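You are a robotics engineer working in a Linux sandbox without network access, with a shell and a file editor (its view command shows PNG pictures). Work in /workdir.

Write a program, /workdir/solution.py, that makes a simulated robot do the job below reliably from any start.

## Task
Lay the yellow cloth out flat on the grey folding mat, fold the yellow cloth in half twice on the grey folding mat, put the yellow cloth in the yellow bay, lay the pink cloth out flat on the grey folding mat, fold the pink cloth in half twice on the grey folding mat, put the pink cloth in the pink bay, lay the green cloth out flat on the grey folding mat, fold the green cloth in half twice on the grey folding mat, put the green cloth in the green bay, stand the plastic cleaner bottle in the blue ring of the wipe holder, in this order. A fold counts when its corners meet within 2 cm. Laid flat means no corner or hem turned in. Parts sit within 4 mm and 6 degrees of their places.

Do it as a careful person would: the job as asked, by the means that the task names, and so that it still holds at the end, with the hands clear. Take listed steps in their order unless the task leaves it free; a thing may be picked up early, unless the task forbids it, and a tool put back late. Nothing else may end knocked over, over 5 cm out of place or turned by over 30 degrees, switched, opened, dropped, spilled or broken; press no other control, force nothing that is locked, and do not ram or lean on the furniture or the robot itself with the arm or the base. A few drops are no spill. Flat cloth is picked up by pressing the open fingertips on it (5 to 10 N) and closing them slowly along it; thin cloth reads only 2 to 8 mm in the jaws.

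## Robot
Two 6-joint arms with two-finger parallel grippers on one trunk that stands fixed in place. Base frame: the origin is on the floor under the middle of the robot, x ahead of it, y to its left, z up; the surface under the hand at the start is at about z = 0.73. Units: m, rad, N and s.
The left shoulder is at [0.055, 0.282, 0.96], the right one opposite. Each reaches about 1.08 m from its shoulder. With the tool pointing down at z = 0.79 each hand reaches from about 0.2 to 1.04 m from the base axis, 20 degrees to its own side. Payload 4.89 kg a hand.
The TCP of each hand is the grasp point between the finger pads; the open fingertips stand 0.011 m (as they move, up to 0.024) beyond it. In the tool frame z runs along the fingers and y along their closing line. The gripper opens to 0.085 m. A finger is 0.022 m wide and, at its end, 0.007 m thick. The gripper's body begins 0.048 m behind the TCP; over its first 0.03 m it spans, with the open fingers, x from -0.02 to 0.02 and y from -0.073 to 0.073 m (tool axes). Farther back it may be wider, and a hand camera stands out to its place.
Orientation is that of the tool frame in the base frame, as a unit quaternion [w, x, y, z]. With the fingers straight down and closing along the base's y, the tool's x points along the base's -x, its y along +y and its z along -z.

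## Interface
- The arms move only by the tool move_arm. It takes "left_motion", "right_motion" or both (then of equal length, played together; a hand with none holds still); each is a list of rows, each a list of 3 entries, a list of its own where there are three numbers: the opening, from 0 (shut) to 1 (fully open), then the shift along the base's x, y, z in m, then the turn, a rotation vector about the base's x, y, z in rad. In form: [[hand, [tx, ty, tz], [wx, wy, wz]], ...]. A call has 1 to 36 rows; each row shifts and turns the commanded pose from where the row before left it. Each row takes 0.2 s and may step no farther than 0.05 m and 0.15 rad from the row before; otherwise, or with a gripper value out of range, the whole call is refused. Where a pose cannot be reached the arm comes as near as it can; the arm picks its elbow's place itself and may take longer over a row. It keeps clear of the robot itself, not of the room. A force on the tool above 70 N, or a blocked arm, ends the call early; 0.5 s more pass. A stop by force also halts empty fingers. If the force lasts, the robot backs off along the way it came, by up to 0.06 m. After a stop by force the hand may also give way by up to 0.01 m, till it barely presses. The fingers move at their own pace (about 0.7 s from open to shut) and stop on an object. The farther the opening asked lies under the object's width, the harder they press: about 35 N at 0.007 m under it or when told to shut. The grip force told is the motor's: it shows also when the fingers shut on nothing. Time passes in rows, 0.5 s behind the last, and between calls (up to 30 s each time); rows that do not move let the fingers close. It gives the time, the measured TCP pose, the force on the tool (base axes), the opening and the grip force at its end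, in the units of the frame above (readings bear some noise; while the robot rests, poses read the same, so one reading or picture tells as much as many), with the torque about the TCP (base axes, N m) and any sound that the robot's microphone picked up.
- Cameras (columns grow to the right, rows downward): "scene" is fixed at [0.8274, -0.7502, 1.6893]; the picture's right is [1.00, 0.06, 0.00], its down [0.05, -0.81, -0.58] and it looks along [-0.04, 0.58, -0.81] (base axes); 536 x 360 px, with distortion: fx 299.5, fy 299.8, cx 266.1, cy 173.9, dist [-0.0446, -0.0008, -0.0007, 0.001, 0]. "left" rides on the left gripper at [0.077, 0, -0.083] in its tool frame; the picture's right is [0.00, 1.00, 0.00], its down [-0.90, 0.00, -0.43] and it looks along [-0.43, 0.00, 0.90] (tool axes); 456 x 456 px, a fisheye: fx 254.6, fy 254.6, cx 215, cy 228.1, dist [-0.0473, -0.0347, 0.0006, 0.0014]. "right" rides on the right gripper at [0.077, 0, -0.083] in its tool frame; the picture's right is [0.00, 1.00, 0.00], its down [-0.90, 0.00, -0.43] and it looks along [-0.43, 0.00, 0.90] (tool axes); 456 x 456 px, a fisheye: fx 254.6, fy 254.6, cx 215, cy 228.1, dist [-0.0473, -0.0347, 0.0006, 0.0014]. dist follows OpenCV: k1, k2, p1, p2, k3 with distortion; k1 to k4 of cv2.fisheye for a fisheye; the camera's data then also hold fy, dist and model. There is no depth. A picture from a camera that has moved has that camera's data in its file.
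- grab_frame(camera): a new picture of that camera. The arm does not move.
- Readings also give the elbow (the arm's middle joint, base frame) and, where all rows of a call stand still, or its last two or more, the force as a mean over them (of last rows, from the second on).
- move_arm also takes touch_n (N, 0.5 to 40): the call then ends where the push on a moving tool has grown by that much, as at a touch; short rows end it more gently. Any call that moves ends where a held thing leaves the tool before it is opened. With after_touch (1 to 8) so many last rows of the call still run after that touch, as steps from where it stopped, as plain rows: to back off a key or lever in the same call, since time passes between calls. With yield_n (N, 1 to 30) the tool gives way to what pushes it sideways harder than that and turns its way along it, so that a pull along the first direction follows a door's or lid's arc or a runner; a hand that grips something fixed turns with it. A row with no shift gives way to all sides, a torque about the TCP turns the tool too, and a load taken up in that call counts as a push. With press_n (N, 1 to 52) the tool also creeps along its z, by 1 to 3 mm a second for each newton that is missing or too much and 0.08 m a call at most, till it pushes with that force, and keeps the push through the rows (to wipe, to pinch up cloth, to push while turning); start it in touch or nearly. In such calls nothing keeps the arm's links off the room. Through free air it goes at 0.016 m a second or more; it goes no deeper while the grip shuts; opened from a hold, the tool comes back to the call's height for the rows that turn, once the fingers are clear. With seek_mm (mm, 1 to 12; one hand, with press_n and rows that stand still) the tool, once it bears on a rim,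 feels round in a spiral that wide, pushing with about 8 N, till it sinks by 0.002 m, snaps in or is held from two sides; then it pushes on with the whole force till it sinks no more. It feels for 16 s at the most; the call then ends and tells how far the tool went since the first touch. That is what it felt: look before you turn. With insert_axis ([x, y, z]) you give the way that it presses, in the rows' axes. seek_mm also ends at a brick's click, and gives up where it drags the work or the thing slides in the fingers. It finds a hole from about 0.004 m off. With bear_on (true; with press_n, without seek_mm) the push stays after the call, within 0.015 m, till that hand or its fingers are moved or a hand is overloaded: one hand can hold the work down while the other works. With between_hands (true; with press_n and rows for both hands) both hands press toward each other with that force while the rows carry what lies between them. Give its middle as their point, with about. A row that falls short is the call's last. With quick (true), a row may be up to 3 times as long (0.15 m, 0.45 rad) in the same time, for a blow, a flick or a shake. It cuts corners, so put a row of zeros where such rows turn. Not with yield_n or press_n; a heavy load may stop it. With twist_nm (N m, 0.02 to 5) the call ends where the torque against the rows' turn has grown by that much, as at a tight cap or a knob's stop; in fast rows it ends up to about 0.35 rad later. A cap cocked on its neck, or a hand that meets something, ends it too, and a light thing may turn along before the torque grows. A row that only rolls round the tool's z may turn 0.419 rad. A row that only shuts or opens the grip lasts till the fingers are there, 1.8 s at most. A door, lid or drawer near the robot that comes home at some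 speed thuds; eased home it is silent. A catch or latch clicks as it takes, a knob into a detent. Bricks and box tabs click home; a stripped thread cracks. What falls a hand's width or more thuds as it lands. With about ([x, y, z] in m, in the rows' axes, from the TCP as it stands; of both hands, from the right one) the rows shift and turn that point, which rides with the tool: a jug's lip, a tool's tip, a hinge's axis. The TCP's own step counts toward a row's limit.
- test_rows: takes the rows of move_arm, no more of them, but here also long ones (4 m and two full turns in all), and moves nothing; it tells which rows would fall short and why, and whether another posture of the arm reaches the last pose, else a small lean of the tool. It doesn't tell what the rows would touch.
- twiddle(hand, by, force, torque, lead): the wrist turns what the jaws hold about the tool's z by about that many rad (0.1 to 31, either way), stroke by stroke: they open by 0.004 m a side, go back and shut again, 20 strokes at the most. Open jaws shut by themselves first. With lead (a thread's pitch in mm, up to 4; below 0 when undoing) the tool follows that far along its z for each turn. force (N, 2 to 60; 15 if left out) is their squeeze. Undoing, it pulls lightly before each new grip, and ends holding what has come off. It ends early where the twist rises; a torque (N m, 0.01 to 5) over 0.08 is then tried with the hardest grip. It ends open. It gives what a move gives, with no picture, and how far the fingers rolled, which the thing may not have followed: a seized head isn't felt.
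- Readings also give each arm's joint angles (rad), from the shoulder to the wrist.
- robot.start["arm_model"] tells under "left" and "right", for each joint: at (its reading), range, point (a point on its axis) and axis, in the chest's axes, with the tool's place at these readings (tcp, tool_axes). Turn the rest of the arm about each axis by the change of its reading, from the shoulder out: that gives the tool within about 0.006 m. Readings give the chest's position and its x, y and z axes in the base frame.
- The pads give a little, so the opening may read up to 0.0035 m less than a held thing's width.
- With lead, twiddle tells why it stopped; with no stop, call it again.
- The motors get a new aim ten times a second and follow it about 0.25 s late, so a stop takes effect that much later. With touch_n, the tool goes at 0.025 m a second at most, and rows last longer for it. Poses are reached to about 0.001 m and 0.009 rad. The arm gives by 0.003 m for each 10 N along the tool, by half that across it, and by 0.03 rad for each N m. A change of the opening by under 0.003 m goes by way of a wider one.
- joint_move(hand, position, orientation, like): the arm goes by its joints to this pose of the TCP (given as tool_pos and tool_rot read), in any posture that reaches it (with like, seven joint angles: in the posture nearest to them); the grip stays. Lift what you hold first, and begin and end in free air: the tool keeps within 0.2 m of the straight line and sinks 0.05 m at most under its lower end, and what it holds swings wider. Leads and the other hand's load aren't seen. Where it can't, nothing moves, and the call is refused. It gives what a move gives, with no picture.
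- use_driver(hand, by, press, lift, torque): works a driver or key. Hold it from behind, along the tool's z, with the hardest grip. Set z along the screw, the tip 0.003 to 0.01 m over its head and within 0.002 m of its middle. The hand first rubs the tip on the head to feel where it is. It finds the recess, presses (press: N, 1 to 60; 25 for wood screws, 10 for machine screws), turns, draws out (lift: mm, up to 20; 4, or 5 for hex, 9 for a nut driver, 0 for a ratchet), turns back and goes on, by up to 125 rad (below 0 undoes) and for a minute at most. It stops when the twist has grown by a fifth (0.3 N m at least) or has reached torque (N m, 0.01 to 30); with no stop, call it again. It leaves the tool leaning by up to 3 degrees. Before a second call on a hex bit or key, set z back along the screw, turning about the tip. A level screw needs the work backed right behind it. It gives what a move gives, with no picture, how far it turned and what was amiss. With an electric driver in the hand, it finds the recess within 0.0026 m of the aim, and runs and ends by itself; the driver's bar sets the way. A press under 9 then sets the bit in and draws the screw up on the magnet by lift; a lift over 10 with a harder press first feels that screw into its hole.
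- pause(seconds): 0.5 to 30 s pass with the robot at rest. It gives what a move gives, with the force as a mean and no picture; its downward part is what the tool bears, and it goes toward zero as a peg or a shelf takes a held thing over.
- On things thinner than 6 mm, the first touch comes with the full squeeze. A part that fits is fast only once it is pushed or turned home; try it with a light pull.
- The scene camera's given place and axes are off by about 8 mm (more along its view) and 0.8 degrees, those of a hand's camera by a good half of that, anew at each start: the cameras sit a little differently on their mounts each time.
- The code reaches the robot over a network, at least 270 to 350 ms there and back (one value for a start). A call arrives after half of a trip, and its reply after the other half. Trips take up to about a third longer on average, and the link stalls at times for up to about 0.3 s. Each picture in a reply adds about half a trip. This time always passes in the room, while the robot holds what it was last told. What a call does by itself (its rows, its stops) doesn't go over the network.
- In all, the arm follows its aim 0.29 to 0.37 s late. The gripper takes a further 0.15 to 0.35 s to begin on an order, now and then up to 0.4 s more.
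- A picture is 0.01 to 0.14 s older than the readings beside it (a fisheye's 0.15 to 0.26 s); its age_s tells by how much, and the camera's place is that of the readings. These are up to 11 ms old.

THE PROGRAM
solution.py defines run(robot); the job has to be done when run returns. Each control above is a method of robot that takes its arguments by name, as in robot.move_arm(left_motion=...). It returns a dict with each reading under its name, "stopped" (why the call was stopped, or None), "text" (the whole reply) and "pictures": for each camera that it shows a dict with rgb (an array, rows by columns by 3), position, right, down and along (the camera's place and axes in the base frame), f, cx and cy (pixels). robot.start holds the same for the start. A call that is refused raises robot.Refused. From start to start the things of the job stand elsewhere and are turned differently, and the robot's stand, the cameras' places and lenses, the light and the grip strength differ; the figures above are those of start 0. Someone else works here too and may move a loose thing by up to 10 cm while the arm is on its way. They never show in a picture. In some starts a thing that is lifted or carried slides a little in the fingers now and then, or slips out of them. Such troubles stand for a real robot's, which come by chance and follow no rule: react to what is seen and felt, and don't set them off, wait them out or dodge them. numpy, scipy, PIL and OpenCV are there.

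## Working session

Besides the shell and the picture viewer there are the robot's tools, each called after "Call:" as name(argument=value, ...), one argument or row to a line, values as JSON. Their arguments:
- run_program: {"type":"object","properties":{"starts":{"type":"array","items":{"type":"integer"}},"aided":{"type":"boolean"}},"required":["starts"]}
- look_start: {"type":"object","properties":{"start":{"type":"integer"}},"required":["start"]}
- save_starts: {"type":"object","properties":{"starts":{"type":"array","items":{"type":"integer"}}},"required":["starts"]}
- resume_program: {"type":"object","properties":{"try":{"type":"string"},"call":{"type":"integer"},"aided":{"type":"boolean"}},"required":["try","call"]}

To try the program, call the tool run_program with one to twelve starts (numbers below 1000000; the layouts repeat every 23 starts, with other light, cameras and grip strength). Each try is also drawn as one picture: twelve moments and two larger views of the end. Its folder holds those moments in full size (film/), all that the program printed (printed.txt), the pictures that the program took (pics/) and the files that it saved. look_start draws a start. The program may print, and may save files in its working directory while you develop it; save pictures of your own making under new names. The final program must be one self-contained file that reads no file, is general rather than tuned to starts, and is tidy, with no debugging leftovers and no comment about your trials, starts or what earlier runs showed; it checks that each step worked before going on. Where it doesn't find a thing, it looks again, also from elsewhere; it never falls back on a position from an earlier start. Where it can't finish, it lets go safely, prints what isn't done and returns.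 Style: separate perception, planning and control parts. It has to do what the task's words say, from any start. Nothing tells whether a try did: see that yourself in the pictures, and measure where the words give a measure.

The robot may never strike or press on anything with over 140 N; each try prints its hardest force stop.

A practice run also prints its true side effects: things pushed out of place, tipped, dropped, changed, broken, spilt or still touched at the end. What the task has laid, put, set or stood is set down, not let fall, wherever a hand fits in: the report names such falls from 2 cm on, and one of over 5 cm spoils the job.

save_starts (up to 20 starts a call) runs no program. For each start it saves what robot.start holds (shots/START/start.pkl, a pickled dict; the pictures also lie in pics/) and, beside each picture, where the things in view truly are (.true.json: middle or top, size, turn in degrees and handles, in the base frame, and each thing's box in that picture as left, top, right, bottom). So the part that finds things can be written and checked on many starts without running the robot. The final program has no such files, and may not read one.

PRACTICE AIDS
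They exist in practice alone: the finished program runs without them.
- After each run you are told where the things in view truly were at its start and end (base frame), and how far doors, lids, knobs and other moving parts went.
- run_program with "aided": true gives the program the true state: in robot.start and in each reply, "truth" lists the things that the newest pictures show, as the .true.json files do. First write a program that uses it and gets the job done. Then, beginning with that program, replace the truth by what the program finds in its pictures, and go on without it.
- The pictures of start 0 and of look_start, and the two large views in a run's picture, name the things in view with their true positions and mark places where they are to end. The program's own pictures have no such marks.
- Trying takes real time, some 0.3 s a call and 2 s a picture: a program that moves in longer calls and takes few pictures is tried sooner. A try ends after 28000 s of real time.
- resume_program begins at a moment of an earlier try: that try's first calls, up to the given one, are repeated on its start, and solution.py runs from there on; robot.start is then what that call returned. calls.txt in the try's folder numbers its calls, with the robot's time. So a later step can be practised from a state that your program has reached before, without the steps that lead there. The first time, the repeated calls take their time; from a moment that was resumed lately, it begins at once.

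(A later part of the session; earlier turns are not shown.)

View /workdir/view/m.png

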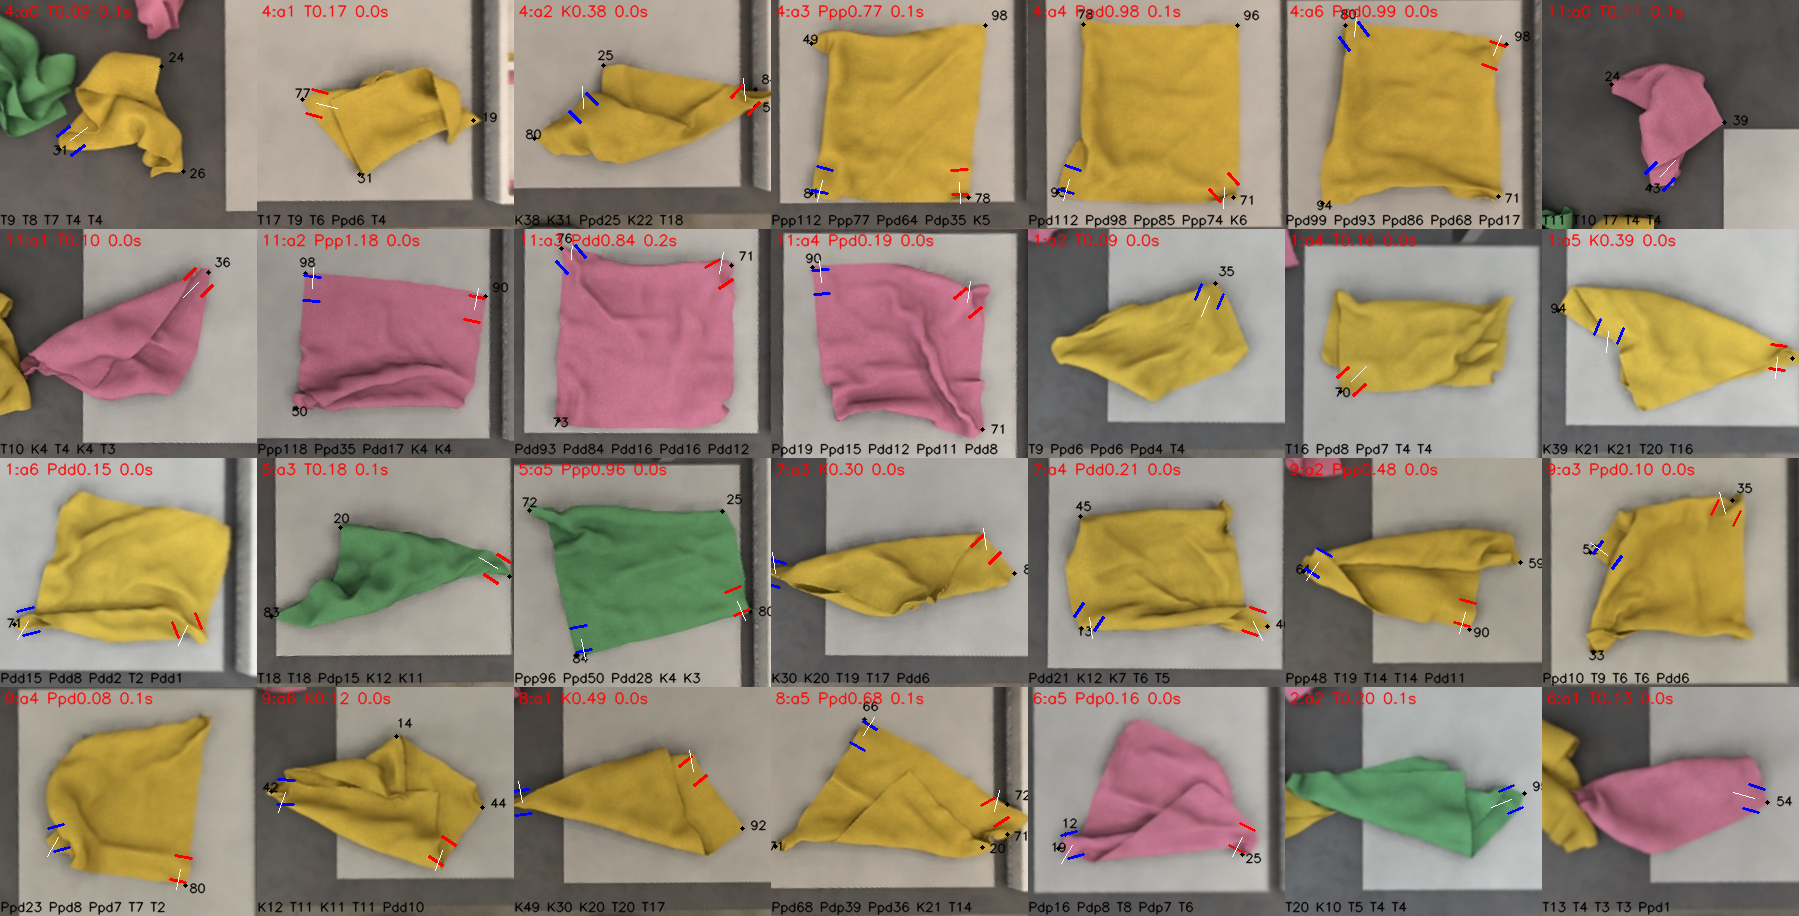

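```bash
cd /workdir && ls -la . src dev && wc -l src/*.py dev/*.py
```

```text
.:
total 100
drwxr-xr-x  9 agent agent  4096 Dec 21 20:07 .
drwxr-xr-x 22 root  root   4096 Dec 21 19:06 ..
drwxr-xr-x  2 agent agent  4096 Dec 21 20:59 dev
drwxr-xr-x  2 agent agent  4096 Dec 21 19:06 pics
drwxr-xr-x 46 agent agent  4096 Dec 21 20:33 runs
drwxr-xr-x 25 agent agent  4096 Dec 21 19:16 shots
-rw-r--r--  1 agent agent 59013 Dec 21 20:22 solution.py
drwxr-xr-x  2 agent agent  4096 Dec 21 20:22 src
drwxr-xr-x  3 agent agent  4096 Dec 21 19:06 start0
drwxr-xr-x  2 agent agent  4096 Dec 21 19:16 view

dev:
total 120
drwxr-xr-x 2 agent agent 4096 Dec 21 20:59 .
drwxr-xr-x 9 agent agent 4096 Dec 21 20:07 ..
-rw-r--r-- 1 agent agent 9205 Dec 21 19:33 base.py
-rw-r--r-- 1 agent agent  570 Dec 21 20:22 build.py
-rw-r--r-- 1 agent agent 3996 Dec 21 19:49 cal.py
-rw-r--r-- 1 agent agent  778 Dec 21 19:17 e1.py
-rw-r--r-- 1 agent agent 1377 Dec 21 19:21 e2.py
-rw-r--r-- 1 agent agent 4351 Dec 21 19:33 e3.py
-rw-r--r-- 1 agent agent 2087 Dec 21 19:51 e4.py
-rw-r--r-- 1 agent agent  162 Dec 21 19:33 guard.py
-rw-r--r-- 1 agent agent  820 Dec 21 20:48 lib.py
-rw-r--r-- 1 agent agent 3248 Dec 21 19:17 lib0.py
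-rw-r--r-- 1 agent agent 5791 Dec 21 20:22 mock.py
-rw-r--r-- 1 agent agent  783 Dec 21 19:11 montage.py
-rw-r--r-- 1 agent agent  725 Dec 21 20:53 pinches.py
-rw-r--r-- 1 agent agent 1448 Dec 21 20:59 replan.py
-rw-r--r-- 1 agent agent 1815 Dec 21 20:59 seq.py
-rw-r--r-- 1 agent agent  733 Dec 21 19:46 show.py
-rw-r--r-- 1 agent agent  617 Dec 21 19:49 t_cal.py
-rw-r--r-- 1 agent agent 1383 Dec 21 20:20 t_hold.py
-rw-r--r-- 1 agent agent 1585 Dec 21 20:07 t_tips.py
-rw-r--r-- 1 agent agent 1176 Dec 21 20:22 x8.py
-rw-r--r-- 1 agent agent 1292 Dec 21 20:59 x9.py
-rwxr-xr-x 1 agent agent  438 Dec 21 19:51 xbuild.sh
-rw-r--r-- 1 agent agent 1710 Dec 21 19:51 xcommon.py
-rw-r--r-- 1 agent agent  690 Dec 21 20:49 zoom.py

src:
total 76
drwxr-xr-x 2 agent agent  4096 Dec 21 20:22 .
drwxr-xr-x 9 agent agent  4096 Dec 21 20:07 ..
-rw-r--r-- 1 agent agent  2605 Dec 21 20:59 1_common.py
-rw-r--r-- 1 agent agent 23394 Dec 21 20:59 2_perception.py
-rw-r--r-- 1 agent agent 23878 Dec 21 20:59 3_planning.py
-rw-r--r-- 1 agent agent 12910 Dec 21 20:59 4_control.py
    97 src/1_common.py
   504 src/2_perception.py
   470 src/3_planning.py
   234 src/4_control.py
   170 dev/base.py
    10 dev/build.py
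    69 dev/cal.py
    20 dev/e1.py
    27 dev/e2.py
    73 dev/e3.py
    37 dev/e4.py
     7 dev/guard.py
    12 dev/lib.py
    66 dev/lib0.py
    85 dev/mock.py
    14 dev/montage.py
    12 dev/pinches.py
    20 dev/replan.py
    27 dev/seq.py
    17 dev/show.py
    12 dev/t_cal.py
    18 dev/t_hold.py
    22 dev/t_tips.py
    25 dev/x8.py
    26 dev/x9.py
    33 dev/xcommon.py
    12 dev/zoom.py
  2119 total
```

```bash
cd /workdir && cat src/1_common.py src/2_perception.py
```

```text
"""Flattens three cloths, folds each twice, puts each in its bay and stands the bottle in its ring.

Three parts follow the shared helpers: perception (pictures to things on the table), planning
(things to grips and paths) and control (paths to robot calls, with a check after each step).
"""
from dataclasses import dataclass, field, replace
from itertools import combinations, product

import cv2
import numpy as np
from scipy.optimize import least_squares
from scipy.spatial.transform import Rotation
import time, pickle  #DBG
LOGF = []  #DBG
def log(*a):  #DBG
    if not LOGF: LOGF.append(open('log.txt', 'w'))  #DBG
    print(*[np.round(x, 4).tolist() if isinstance(x, np.ndarray) else round(float(x), 4) if isinstance(x, (float, np.floating)) else x for x in a], file=LOGF[0], flush=True)  #DBG
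OPT = {}  #DBG

HANDS = ("left", "right")
SIDE = {"left": 1.0, "right": -1.0}
OTHER = {"left": "right", "right": "left"}
CLOTHS = ("yellow", "pink", "green")
UP = np.array([0.0, 0.0, 1.0])

TABLE_Z = 0.73
TABLE_MIDDLE, TABLE_HALF = np.array([0.9, -0.12]), np.array([0.33, 0.66])     # the part that is searched
MAT_Z = TABLE_Z + 0.003
HOLDER_FLOOR_Z = TABLE_Z + 0.005
HOLDER_WALL = 0.025
BAY_FRAME = 0.015
BOTTLE_WIDTH = 0.05
CAP_HEIGHT = 0.122          # of the cap's middle over the bottle's foot
CLOTH_SIDE = 0.25
CLOTH_THICKNESS = 0.0012


def norm(v):
    return np.linalg.norm(v, axis=-1)


def unit(v):
    v = np.asarray(v, float)
    return v / np.maximum(norm(v), 1e-12)[..., None]


def heading(angle):
    return np.array([np.cos(angle), np.sin(angle)])


def bearing(v):
    return np.arctan2(v[..., 1], v[..., 0])


def wrap(angle, period=2 * np.pi):
    return (angle + period / 2) % period - period / 2


def perp(v):
    return np.array([-v[1], v[0]])


def turned(v, angle):
    return np.cos(angle) * v + np.sin(angle) * perp(v)


def cross(a, b):
    return a[..., 0] * b[..., 1] - a[..., 1] * b[..., 0]


def at(xy, z):
    return np.array([xy[0], xy[1], z])


def bell(x, width):
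    return np.exp(-(x / width) ** 2)


@dataclass
class Square:
    """A square lying level at height z."""
    centre: np.ndarray
    yaw: float
    side: float
    z: float

    def point(self, ahead, left=0.0):
        return self.centre + ahead * heading(self.yaw) + left * perp(heading(self.yaw))

    def normals(self):
        return np.array([heading(self.yaw + k * np.pi / 2) for k in range(4)])

    def outside(self, xy):
        """How far points lie outside the square; below zero inside it."""
        return ((np.asarray(xy) - self.centre) @ self.normals().T).max(-1) - self.side / 2


# ======================================================================================
# Perception
# ======================================================================================

# Hue, its tolerance (degrees) and the least saturation of each colour.
COLOURS = {"yellow": (47, 17, 0.38), "pink": (338, 24, 0.2), "green": (138, 35, 0.24),
           "blue": (212, 22, 0.4), "orange": (14, 14, 0.55)}


class View:
    """One picture with its camera model; mount is the camera's shift and turn in its own axes."""

    def __init__(self, camera, picture, mount=np.zeros(6)):
        self.camera = camera
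        self.rgb = np.asarray(picture["rgb"])
        self.fisheye = picture.get("model") == "fisheye"
        self.focal = np.array([picture["f"], picture.get("fy", picture["f"])])
        self.centre = np.array([picture["cx"], picture["cy"]])
        self.dist = np.array(picture.get("dist", np.zeros(5)), float)
        self.given_place = np.array(picture["position"], float)
        self.given_axes = Rotation.from_matrix([picture["right"], picture["down"], picture["along"]]).as_matrix()
        self.correct(mount)

    def correct(self, mount):
        self.place = self.given_place + mount[:3] @ self.given_axes
        self.axes = Rotation.from_rotvec(mount[3:]).as_matrix().T @ self.given_axes

    def project(self, points):
        x, y, z = np.moveaxis((np.asarray(points, float) - self.place) @ self.axes.T, -1, 0)
        k = self.dist
        if self.fisheye:
            r = np.maximum(np.hypot(x, y), 1e-9)
            angle = np.arctan2(r, z)
            t = np.minimum(angle, 1.25) ** 2
            scale = angle * (1 + t * (k[0] + t * (k[1] + t * (k[2] + t * k[3])))) / r
            u, v = x * scale, y * scale
        else:
            x, y = x / np.maximum(z, 1e-3), y / np.maximum(z, 1e-3)
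            t = np.minimum(x * x + y * y, 2.5)
            scale = 1 + t * (k[0] + t * (k[1] + t * k[4]))
            u = x * scale + 2 * k[2] * x * y + k[3] * (t + 2 * x * x)
            v = y * scale + k[2] * (t + 2 * y * y) + 2 * k[3] * x * y
        return np.stack([u, v], -1) * self.focal + self.centre

    def rays(self, pixels):
        pixels = np.asarray(pixels, float).reshape(-1, 1, 2)
        matrix = np.array([[self.focal[0], 0, self.centre[0]], [0, self.focal[1], self.centre[1]], [0, 0, 1]])
        undistort = cv2.fisheye.undistortPoints if self.fisheye else cv2.undistortPoints
        flat = undistort(pixels, matrix, self.dist)[:, 0]
        return unit(np.c_[flat, np.ones(len(flat))] @ self.axes)

    def on_plane(self, pixels, z):
        rays = self.rays(pixels)
        return (self.place + rays * ((z - self.place[2]) / rays[:, 2])[:, None])[:, :2]


class Grid:
    """A top view of part of the table: rows run along -x, columns along -y."""

    def __init__(self, centre, half, step):
        half = np.broadcast_to(half, 2)
        self.step = step
        self.corner = np.asarray(centre[:2], float) + half
        self.shape = tuple(int(round(2 * h / step)) for h in half)

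    def xy(self, pixels):
        return self.corner - np.asarray(pixels, float)[..., ::-1] * self.step

    def pixels(self, xy):
        return ((self.corner - np.asarray(xy, float)) / self.step)[..., ::-1]

    def warp(self, view, z, cell=8):
        """The picture as it would look from above if all that it shows lay at height z."""
        rows, cols = (n // cell + 3 for n in self.shape)
        xy = self.xy(np.moveaxis(np.indices((rows, cols))[::-1], 0, -1) * cell - (cell + 1) / 2)
        coarse = view.project(np.dstack([xy, np.full((rows, cols), z)])).astype(np.float32)
        fine = cv2.resize(coarse, None, fx=cell, fy=cell)[cell:cell + self.shape[0], cell:cell + self.shape[1]]
        return cv2.remap(view.rgb, np.ascontiguousarray(fine), None, cv2.INTER_LINEAR).astype(np.float32)

    def fill(self, mask, square, value, margin=0.0):
        reach = square.side / 2 + margin
        corners = [square.point(a * reach, b * reach) for a, b in ((1, 1), (1, -1), (-1, -1), (-1, 1))]
        cv2.fillPoly(mask, [np.round(self.pixels(corners)).astype(np.int32)], value)


def sample(image, pixels):
    return cv2.remap(image, np.asarray(pixels, np.float32), None, cv2.INTER_LINEAR)


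def balanced(image):
    """The picture with the colour cast of its greys taken out, scaled to 0..1."""
    few = image[::5, ::5].reshape(-1, 3).astype(np.float32)
    grey = few[(few.min(1) > 40) & (few.max(1) < 245) & (np.ptp(few, axis=1) < 0.2 * few.max(1))]
    gain = 1 / np.median(grey / grey.mean(1, keepdims=True), axis=0) if len(grey) > 50 else np.ones(3)
    return (image * (gain / 255).astype(np.float32)).astype(np.float32)


def colour_mask(image, colour):
    """Where a balanced picture has this colour; a blurred border is cut halfway."""
    hue, tolerance, saturation = COLOURS[colour]
    h, s, v = cv2.split(cv2.cvtColor(cv2.GaussianBlur(image, (0, 0), 0.8), cv2.COLOR_RGB2HSV))
    loose = (np.abs(wrap(h - hue, 360)) < tolerance) & (v > 0.07)
    core = loose & (s > saturation)
    if core.sum() < 20:
        return core.astype(np.uint8)
    chroma = s * v
    mask = loose & ((chroma > 0.5 * np.median(chroma[core])) | (s > 0.8 * np.median(s[core])))
    return mask.astype(np.uint8) & cv2.dilate(core.astype(np.uint8), np.ones((5, 5)))


def blobs(mask):
    """The outer contours of a mask, the largest first."""
    return sorted(cv2.findContours(mask, cv2.RETR_EXTERNAL, cv2.CHAIN_APPROX_NONE)[0],
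                  key=cv2.contourArea, reverse=True)


def area_of(polygon):
    return cross(polygon, np.roll(polygon, -1, 0)).sum() / 2


def outline_of(mask, grid):
    """The border of the largest blob: smoothed, counterclockwise, a point each millimetre."""
    found = blobs(mask)
    if not found or cv2.contourArea(found[0]) * grid.step ** 2 < 0.002:
        return None
    points = grid.xy(found[0][:, 0])
    points = sum(w * np.roll(points, k, 0) for k, w in zip(range(-2, 3), (1, 2, 3, 2, 1))) / 9
    points = points if area_of(points) > 0 else points[::-1]
    closed = np.vstack([points, points[:1]])
    run = np.r_[0, np.cumsum(norm(np.diff(closed, axis=0)))]
    even = np.linspace(0, run[-1], int(run[-1] / 0.001), endpoint=False)
    points = np.c_[np.interp(even, run, closed[:, 0]), np.interp(even, run, closed[:, 1])]
    along = unit(np.roll(points, -2, 0) - np.roll(points, 2, 0))
    return points + 0.5 * grid.step * np.c_[along[:, 1], -along[:, 0]]


def fit_line(points):
    """A point on the line through the points, and its direction from the first toward the last."""
    x, y, px, py = cv2.fitLine((points * 1000).astype(np.float32), cv2.DIST_HUBER, 1.0, 0.01, 0.01).ravel()
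    direction = np.array([x, y], float)
    return np.array([px, py], float) / 1000, direction * (1 if direction @ (points[-1] - points[0]) > 0 else -1)


def meet(line, other):
    (p, d), (q, e) = line, other
    return p + d * cross(q - p, e) / (cross(d, e) or 1e-9)


def triangulate(places, rays):
    """The point nearest to all the rays, and its greatest distance from one of them."""
    across = [np.eye(3) - np.outer(ray, ray) for ray in rays]
    point = np.linalg.lstsq(sum(across), sum(m @ p for m, p in zip(across, places)), rcond=None)[0]
    return point, max(norm(m @ (point - p)) for m, p in zip(across, places))


# ---------------------------------------------------------------- the mat and the cameras

def find_mat(view):
    """The large plain light square on the table, roughly."""
    grid = Grid(TABLE_MIDDLE, TABLE_HALF, 0.003)
    top = cv2.GaussianBlur(grid.warp(view, TABLE_Z), (0, 0), 0.8)
    grey = top.mean(2)
    plain = np.ptp(top, axis=2) < 0.22 * grey
    best, best_fill = None, 0.85
    for level in range(70, 220, 15):
        mask = cv2.morphologyEx((plain & (grey > level)).astype(np.uint8), cv2.MORPH_OPEN, np.ones((9, 9)))
        for contour in blobs(mask):
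            box = grid.xy(cv2.boxPoints(cv2.minAreaRect(contour)))
            sides = norm(box[1:3] - box[:2])
            fill = cv2.contourArea(contour) * grid.step ** 2 / max(sides.max(), 1e-3) ** 2
            if 1.05 * CLOTH_SIDE < sides.min() and sides.max() < 1.8 * CLOTH_SIDE and fill > best_fill:
                best = Square(box.mean(0), wrap(bearing(box[1] - box[0]), np.pi / 2), sides.mean(), MAT_Z)
                best_fill = fill
    return best


def mat_edge_pixels(view, mat, span):
    """Pixels where the light mat meets the dark table, and the number of the side that each lies on."""
    grey = view.rgb.astype(np.float32).mean(2)
    chroma = np.ptp(view.rgb, axis=2).astype(np.float32)
    across = np.arange(-span, span, 0.0005)
    pixels, sides = [], []
    for side, normal in enumerate(mat.normals()):
        feet = mat.centre + mat.side * (normal / 2 + np.outer(np.linspace(-0.46, 0.46, 24), perp(normal)))
        xy = feet[:, None] + across[:, None] * normal
        scan = view.project(np.dstack([xy, np.full(xy.shape[:2], mat.z)]))
        level, tint = sample(grey, scan), sample(chroma, scan)
        drop = -cv2.Sobel(cv2.GaussianBlur(level, (13, 1), 2.0), cv2.CV_32F, 1, 0, ksize=1)
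        for i, j in enumerate(drop.argmax(1)):
            if not 9 <= j < len(across) - 9:
                continue
            inner, outer = level[i, j - 9], level[i, j + 9]
            if 0.25 * inner < outer < 0.75 * inner and tint[i, j - 9:j + 9].max() < 0.22 * inner:
                before, peak, after = drop[i, j - 1:j + 2]
                shift = 0.5 * (before - after) / min(before - 2 * peak + after, -1e-6)
                pixels.append(scan[i, j] + shift * (scan[i, j + 1] - scan[i, j]))
                sides.append(side)
    return np.reshape(pixels, (-1, 2)), np.array(sides, int)


def calibrate(views, mat):
    """Fits the mat (at its known height) and the hand cameras' mounts to the mat's edges in the views."""
    guess = np.r_[mat.centre, mat.yaw, mat.side, np.zeros(12)]
    doubt = np.r_[np.ones(4), ([0.004] * 3 + [0.007] * 3) * 2]

    def apply(x):
        mounts = {"left": x[4:10], "right": x[10:]}
        for view in views:
            view.correct(mounts[view.camera])
        return Square(x[:2], x[2], x[3], mat.z), mounts

    def misfit(x, edges):
        square = apply(x)[0]
        parts = [(x - guess) / doubt]
        for view, (pixels, sides) in zip(views, edges):
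            if len(sides):
                out = ((view.on_plane(pixels, mat.z) - square.centre) * square.normals()[sides]).sum(1)
                parts.append((out - square.side / 2) / 0.001)
        return np.concatenate(parts)

    x = guess
    for span in (0.024, 0.009):
        square = apply(x)[0]
        edges = [mat_edge_pixels(view, square, span) for view in views]
        x = least_squares(misfit, x, args=(edges,), loss="cauchy", f_scale=100 * span, x_scale=0.003, max_nfev=15).x
    return apply(x)


# ---------------------------------------------------------------- cloth

@dataclass
class Tip:
    """A point where a cloth's outline turns sharply outward."""
    xy: np.ndarray
    legs: np.ndarray        # the directions in which the outline leaves it
    angle: float            # between the legs
    straight: float         # how far both legs run straight
    height: float = 0.0     # above the surface

    @property
    def outward(self):
        return -unit(self.legs.sum(0))

    @property
    def cornerness(self):
        """0..1: how much it looks like a real corner of the cloth lying flat."""
        square = bell(self.angle - np.pi / 2, 0.3)
        return square * min(self.straight / 0.04, 1) * (0.3 + 0.7 * bell(max(self.height, 0), 0.012))


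def find_tips(outline):
    ahead, behind = np.roll(outline, -10, 0) - outline, outline - np.roll(outline, 10, 0)
    turn = wrap(bearing(ahead) - bearing(behind))
    peaks = (turn > 0.5) & (turn >= np.max([np.roll(turn, k) for k in range(-9, 10)], axis=0))
    tips = []
    for i in np.flatnonzero(peaks):
        lines, straight = [], []
        for way in (1, -1):
            leg = outline[(i + way * np.arange(4, 70)) % len(outline)]
            point, direction = fit_line(leg[:19])
            strays = np.abs(cross(leg - point, direction)) > 0.001 + 0.08 * norm(leg - leg[0])
            lines.append((point, direction))
            straight.append(0.001 * (4 + np.argmax(np.r_[strays, True])))
        legs = np.array([direction for _, direction in lines])
        apex = meet(*lines)
        sharp = norm(apex - outline[i]) < 0.0045
        tips.append(Tip(apex if sharp else outline[i], legs, np.arccos(np.clip(legs[0] @ legs[1], -1, 1)),
                        min(straight) * (1 if sharp else 0.4)))
    return tips


def pair_tips(views, tip_sets, z):
    """The tips that both views show, placed in space."""
    matches = []
    for (i, a), (j, b) in product(*map(enumerate, tip_sets)):
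        if norm(a.xy - b.xy) < 0.04 and a.outward @ b.outward > 0.6:
            rays = [unit(at(tip.xy, z) - view.place) for tip, view in zip((a, b), views)]
            point, miss = triangulate([view.place for view in views], rays)
            if miss < 0.003 and -0.007 < point[2] - z < 0.05:
                matches.append((miss + 0.1 * abs(point[2] - z), i, j, point))
    tips, used = [], set()
    for _, i, j, point in sorted(matches, key=lambda match: match[0]):
        if not used & {(0, i), (1, j)}:
            used |= {(0, i), (1, j)}
            a, b = tip_sets[0][i], tip_sets[1][j]
            angle = max(a.angle, b.angle, key=lambda value: abs(value - np.pi / 2))
            tips.append(Tip(point[:2], unit(a.legs + b.legs), (a.angle + b.angle + angle) / 3,
                            (a.straight + b.straight) / 2, point[2] - z))
    return tips


@dataclass
class Quad:
    """Four straight sides fitted to an outline."""
    corners: np.ndarray     # counterclockwise
    gaps: np.ndarray        # from each corner to the outline
    stray: float            # the outline's greatest distance from the sides

    @property
    def centre(self):
        return self.corners.mean(0)

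    @property
    def sides(self):
        return norm(np.roll(self.corners, -1, 0) - self.corners)

    @property
    def middles(self):
        return (np.roll(self.corners, -1, 0) + self.corners) / 2

    @property
    def normals(self):
        along = unit(np.roll(self.corners, -1, 0) - self.corners)
        return np.c_[along[:, 1], -along[:, 0]]

    @property
    def skew(self):
        return np.abs((self.normals * np.roll(self.normals, 1, 0)).sum(1)).max()


def fit_quad(outline):
    box = cv2.boxPoints(cv2.minAreaRect((outline * 1000).astype(np.float32))).astype(float) / 1000
    quad = Quad(box if area_of(box) > 0 else box[::-1], np.zeros(4), 0.0)
    for _ in range(2):
        lines = []
        nearest = (outline @ quad.normals.T - (quad.middles * quad.normals).sum(1)).argmax(1)
        for k in range(4):
            along = (outline - quad.middles[k]) @ perp(quad.normals[k])
            points = outline[(nearest == k) & (np.abs(along) < 0.42 * quad.sides[k])]
            lines.append(fit_line(points) if len(points) > 20 else (quad.middles[k], perp(quad.normals[k])))
        quad.corners = np.array([meet(lines[k - 1], lines[k]) for k in range(4)])
    quad.gaps = norm(outline[:, None] - quad.corners).min(0)
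    quad.stray = np.abs((outline @ quad.normals.T - (quad.middles * quad.normals).sum(1)).max(1)).max()
    return quad


@dataclass
class Cloth:
    """A cloth as seen from above."""
    outline: np.ndarray
    tips: list
    shade: np.ndarray       # the shadow beside each point of the outline: hardly any where a hem lies flat
    others: np.ndarray      # points of the other cloths nearby

    def __post_init__(self):
        self.area = area_of(self.outline)
        moments = cv2.moments((self.outline * 1000).astype(np.float32))
        self.centre = np.array([moments["m10"], moments["m01"]]) / moments["m00"] / 1000
        self.quad = fit_quad(self.outline)

    def depth(self, xy):
        """How far a point lies inside the outline."""
        contour = (self.outline * 1000).astype(np.float32)
        return cv2.pointPolygonTest(contour, tuple(float(v) * 1000 for v in xy), True) / 1000

    def index(self, xy):
        return int(norm(self.outline - xy).argmin())

    def border(self, a, b):
        """The numbers of the outline's points from a to b, the shorter way round."""
        first, count = self.index(a), len(self.outline)
        span = (self.index(b) - first + count // 2) % count - count // 2
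        return (first + np.arange(0, span + np.sign(span + 0.5), np.sign(span + 0.5)).astype(int)) % count

    def run(self, tip, way):
        """The outline from a tip on (way: 1 or -1), as far as it goes without a bend."""
        points = self.outline[(self.index(tip.xy) + way * np.arange(int(1000 * CLOTH_SIDE))) % len(self.outline)]
        course = bearing(points[14:] - points[:-14])[3:]
        bends = np.abs(wrap(course - course[6])) > 0.33
        return points[:10 + np.argmax(np.r_[bends, True])]

    def room(self, xy):
        """How far a point is from the other cloths."""
        return norm(self.others - xy).min() if len(self.others) else 1.0


def edge_shade(views, outline, z):
    """How much darker the surface is right beside each point of an outline than a little farther out."""
    along = unit(np.roll(outline, -4, 0) - np.roll(outline, 4, 0))
    out = np.c_[along[:, 1], -along[:, 0]]
    xy = outline[:, None] + np.arange(0.001, 0.018, 0.001)[:, None] * out[:, None]
    shades, facing = [], []
    for view in views:
        level = sample(view.rgb.max(2).astype(np.float32), view.project(np.dstack([xy, np.full(xy.shape[:2], z)])))
        level = cv2.GaussianBlur(level, (1, 13), 0, sigmaY=3)
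        shades.append(1 - level[:, :6].min(1) / np.maximum(level[:, 11:].mean(1), 1))
        facing.append(((view.place[:2] - outline) * out).sum(1))
    return np.clip(np.where(facing[0] > facing[1], *shades), 0, 0.4)


def find_cloth(views, colour, grid, z, hidden=()):
    """The cloth of this colour in two views; the squares in hidden are left out of the search."""
    allowed = np.ones(grid.shape, np.uint8)
    for square in hidden:
        grid.fill(allowed, square, 0, 0.012)
    tops = [balanced(grid.warp(view, z + CLOTH_THICKNESS)) for view in views]
    masks = [cv2.morphologyEx(colour_mask(top, colour), cv2.MORPH_CLOSE, np.ones((3, 3))) & allowed for top in tops]
    both = outline_of(masks[0] & masks[1], grid)
    if both is None:
        return None
    tips = pair_tips(views, [find_tips(outline_of(mask, grid)) for mask in masks], z + CLOTH_THICKNESS)
    for tip in find_tips(both):
        if all(norm(tip.xy - known.xy) > 0.015 for known in tips):
            tips.append(replace(tip, straight=0.5 * tip.straight, height=0.01))
    others = []
    for other in set(CLOTHS) - {colour}:
        mask = colour_mask(np.ascontiguousarray(tops[0][::4, ::4]), other) & allowed[::4, ::4]
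        others.extend(grid.xy(4 * np.argwhere(cv2.morphologyEx(mask, cv2.MORPH_OPEN, np.ones((3, 3))))[:, ::-1]))
    return Cloth(both, tips, edge_shade(views, both, z), np.reshape(others, (-1, 2)))




def spot_cloth(views, colour, hidden):
    """The middle of the largest patch of this colour on the table in any of the views."""
    grid = Grid(TABLE_MIDDLE, TABLE_HALF, 0.004)
    allowed = np.ones(grid.shape, np.uint8)
    for square in hidden:
        grid.fill(allowed, square, 0, 0.02)
    patches = []
    for view in views:
        mask = colour_mask(balanced(grid.warp(view, TABLE_Z + 0.01)), colour) & allowed
        patches += blobs(cv2.morphologyEx(mask, cv2.MORPH_OPEN, np.ones((5, 5))))[:1]
    patch = max(patches, key=cv2.contourArea, default=None)
    if patch is None or cv2.contourArea(patch) * grid.step ** 2 < 0.003:
        return None
    return grid.xy(patch[:, 0].mean(0))


# ---------------------------------------------------------------- the holder and the bottle

def find_bay(view, colour):
    """The square that a frame of this colour marks on the holder's floor."""
    grid = Grid(TABLE_MIDDLE, TABLE_HALF, 0.0015)
    mask = colour_mask(balanced(grid.warp(view, HOLDER_FLOOR_Z)), colour)
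    count, labels, boxes, _ = cv2.connectedComponentsWithStats(1 - mask, connectivity=4)
    for label in range(1, count):
        if 0.008 < boxes[label, cv2.CC_STAT_AREA] * grid.step ** 2 < 0.04:
            outline = outline_of((labels == label).astype(np.uint8), grid)
            quad = fit_quad(outline)
            if np.ptp(quad.sides) < 0.012 and quad.skew < 0.1 and quad.stray < 0.008:
                yaw = np.angle(np.exp(4j * bearing(quad.normals)).sum()) / 4
                return Square(quad.centre, yaw, quad.sides.mean() + 2 * BAY_FRAME, HOLDER_FLOOR_Z)
    return None


def coloured_blobs(view, colour):
    mask = colour_mask(balanced(view.rgb), colour)
    return [contour for contour in blobs(mask) if cv2.contourArea(contour) > 12]


@dataclass
class Ring:
    centre: np.ndarray
    radius: float           # outside
    top: float


def find_ring(views, near):
    """Fits an upright cylinder to the blue patch near a point, as all the views show it."""
    borders = []
    for view in views:
        for contour in coloured_blobs(view, "blue"):
            pixels = contour[:, 0].astype(float)
            xy = view.on_plane(pixels, HOLDER_FLOOR_Z + 0.02)
            if 0.002 < abs(area_of(xy)) < 0.012 and norm(xy.mean(0) - near) < 0.3:
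                borders.append((view, pixels + 0.5 * unit(pixels - pixels.mean(0)), xy.mean(0)))
                break
    if not borders:
        return None
    feet = np.vstack([view.on_plane(pixels, HOLDER_FLOOR_Z) for view, pixels, _ in borders])
    slopes = np.vstack([view.on_plane(pixels, HOLDER_FLOOR_Z + 1) for view, pixels, _ in borders]) - feet

    def misfit(x):
        rise = np.clip(((x[:2] - feet) * slopes).sum(1) / (slopes ** 2).sum(1), 0, x[3])
        return norm(feet + rise[:, None] * slopes - x[:2]) - x[2]

    fit = least_squares(misfit, [*borders[0][2], 0.035, 0.03], loss="soft_l1", f_scale=0.001)
    return Ring(fit.x[:2], fit.x[2], HOLDER_FLOOR_Z + fit.x[3]) if np.median(np.abs(fit.fun)) < 0.003 else None


def find_cap(views):
    """The middle of the bottle's orange cap, from the two views that place it best."""
    sights = []
    for view in views:
        for contour in coloured_blobs(view, "orange")[:8]:
            moments = cv2.moments(contour)
            middle = np.array([moments["m10"], moments["m01"]]) / moments["m00"]
            width = np.sqrt(moments["m00"] + len(contour) / 2) / view.focal[0]
            sights.append((view, view.rays(middle)[0], width))
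    best, least = None, np.inf
    for pair in combinations(sights, 2):
        (a, ray_a, _), (b, ray_b, _) = pair
        parallax = norm(np.cross(ray_a, ray_b))
        if a is b or parallax < 0.2:
            continue
        point, miss = triangulate([a.place, b.place], [ray_a, ray_b])
        widths = [width * (point - view.place) @ ray for view, ray, width in pair]
        on_table = (np.abs(point[:2] - TABLE_MIDDLE) < TABLE_HALF).all() and -0.01 < point[2] - TABLE_Z < 0.22
        if on_table and miss < 0.015 and 0.016 < min(widths) and max(widths) < 0.04:
            doubt = (miss + 0.004 * sum(norm(point - view.place) for view in (a, b))) / parallax
            if doubt < least:
                best, least = point, doubt
    return best
```

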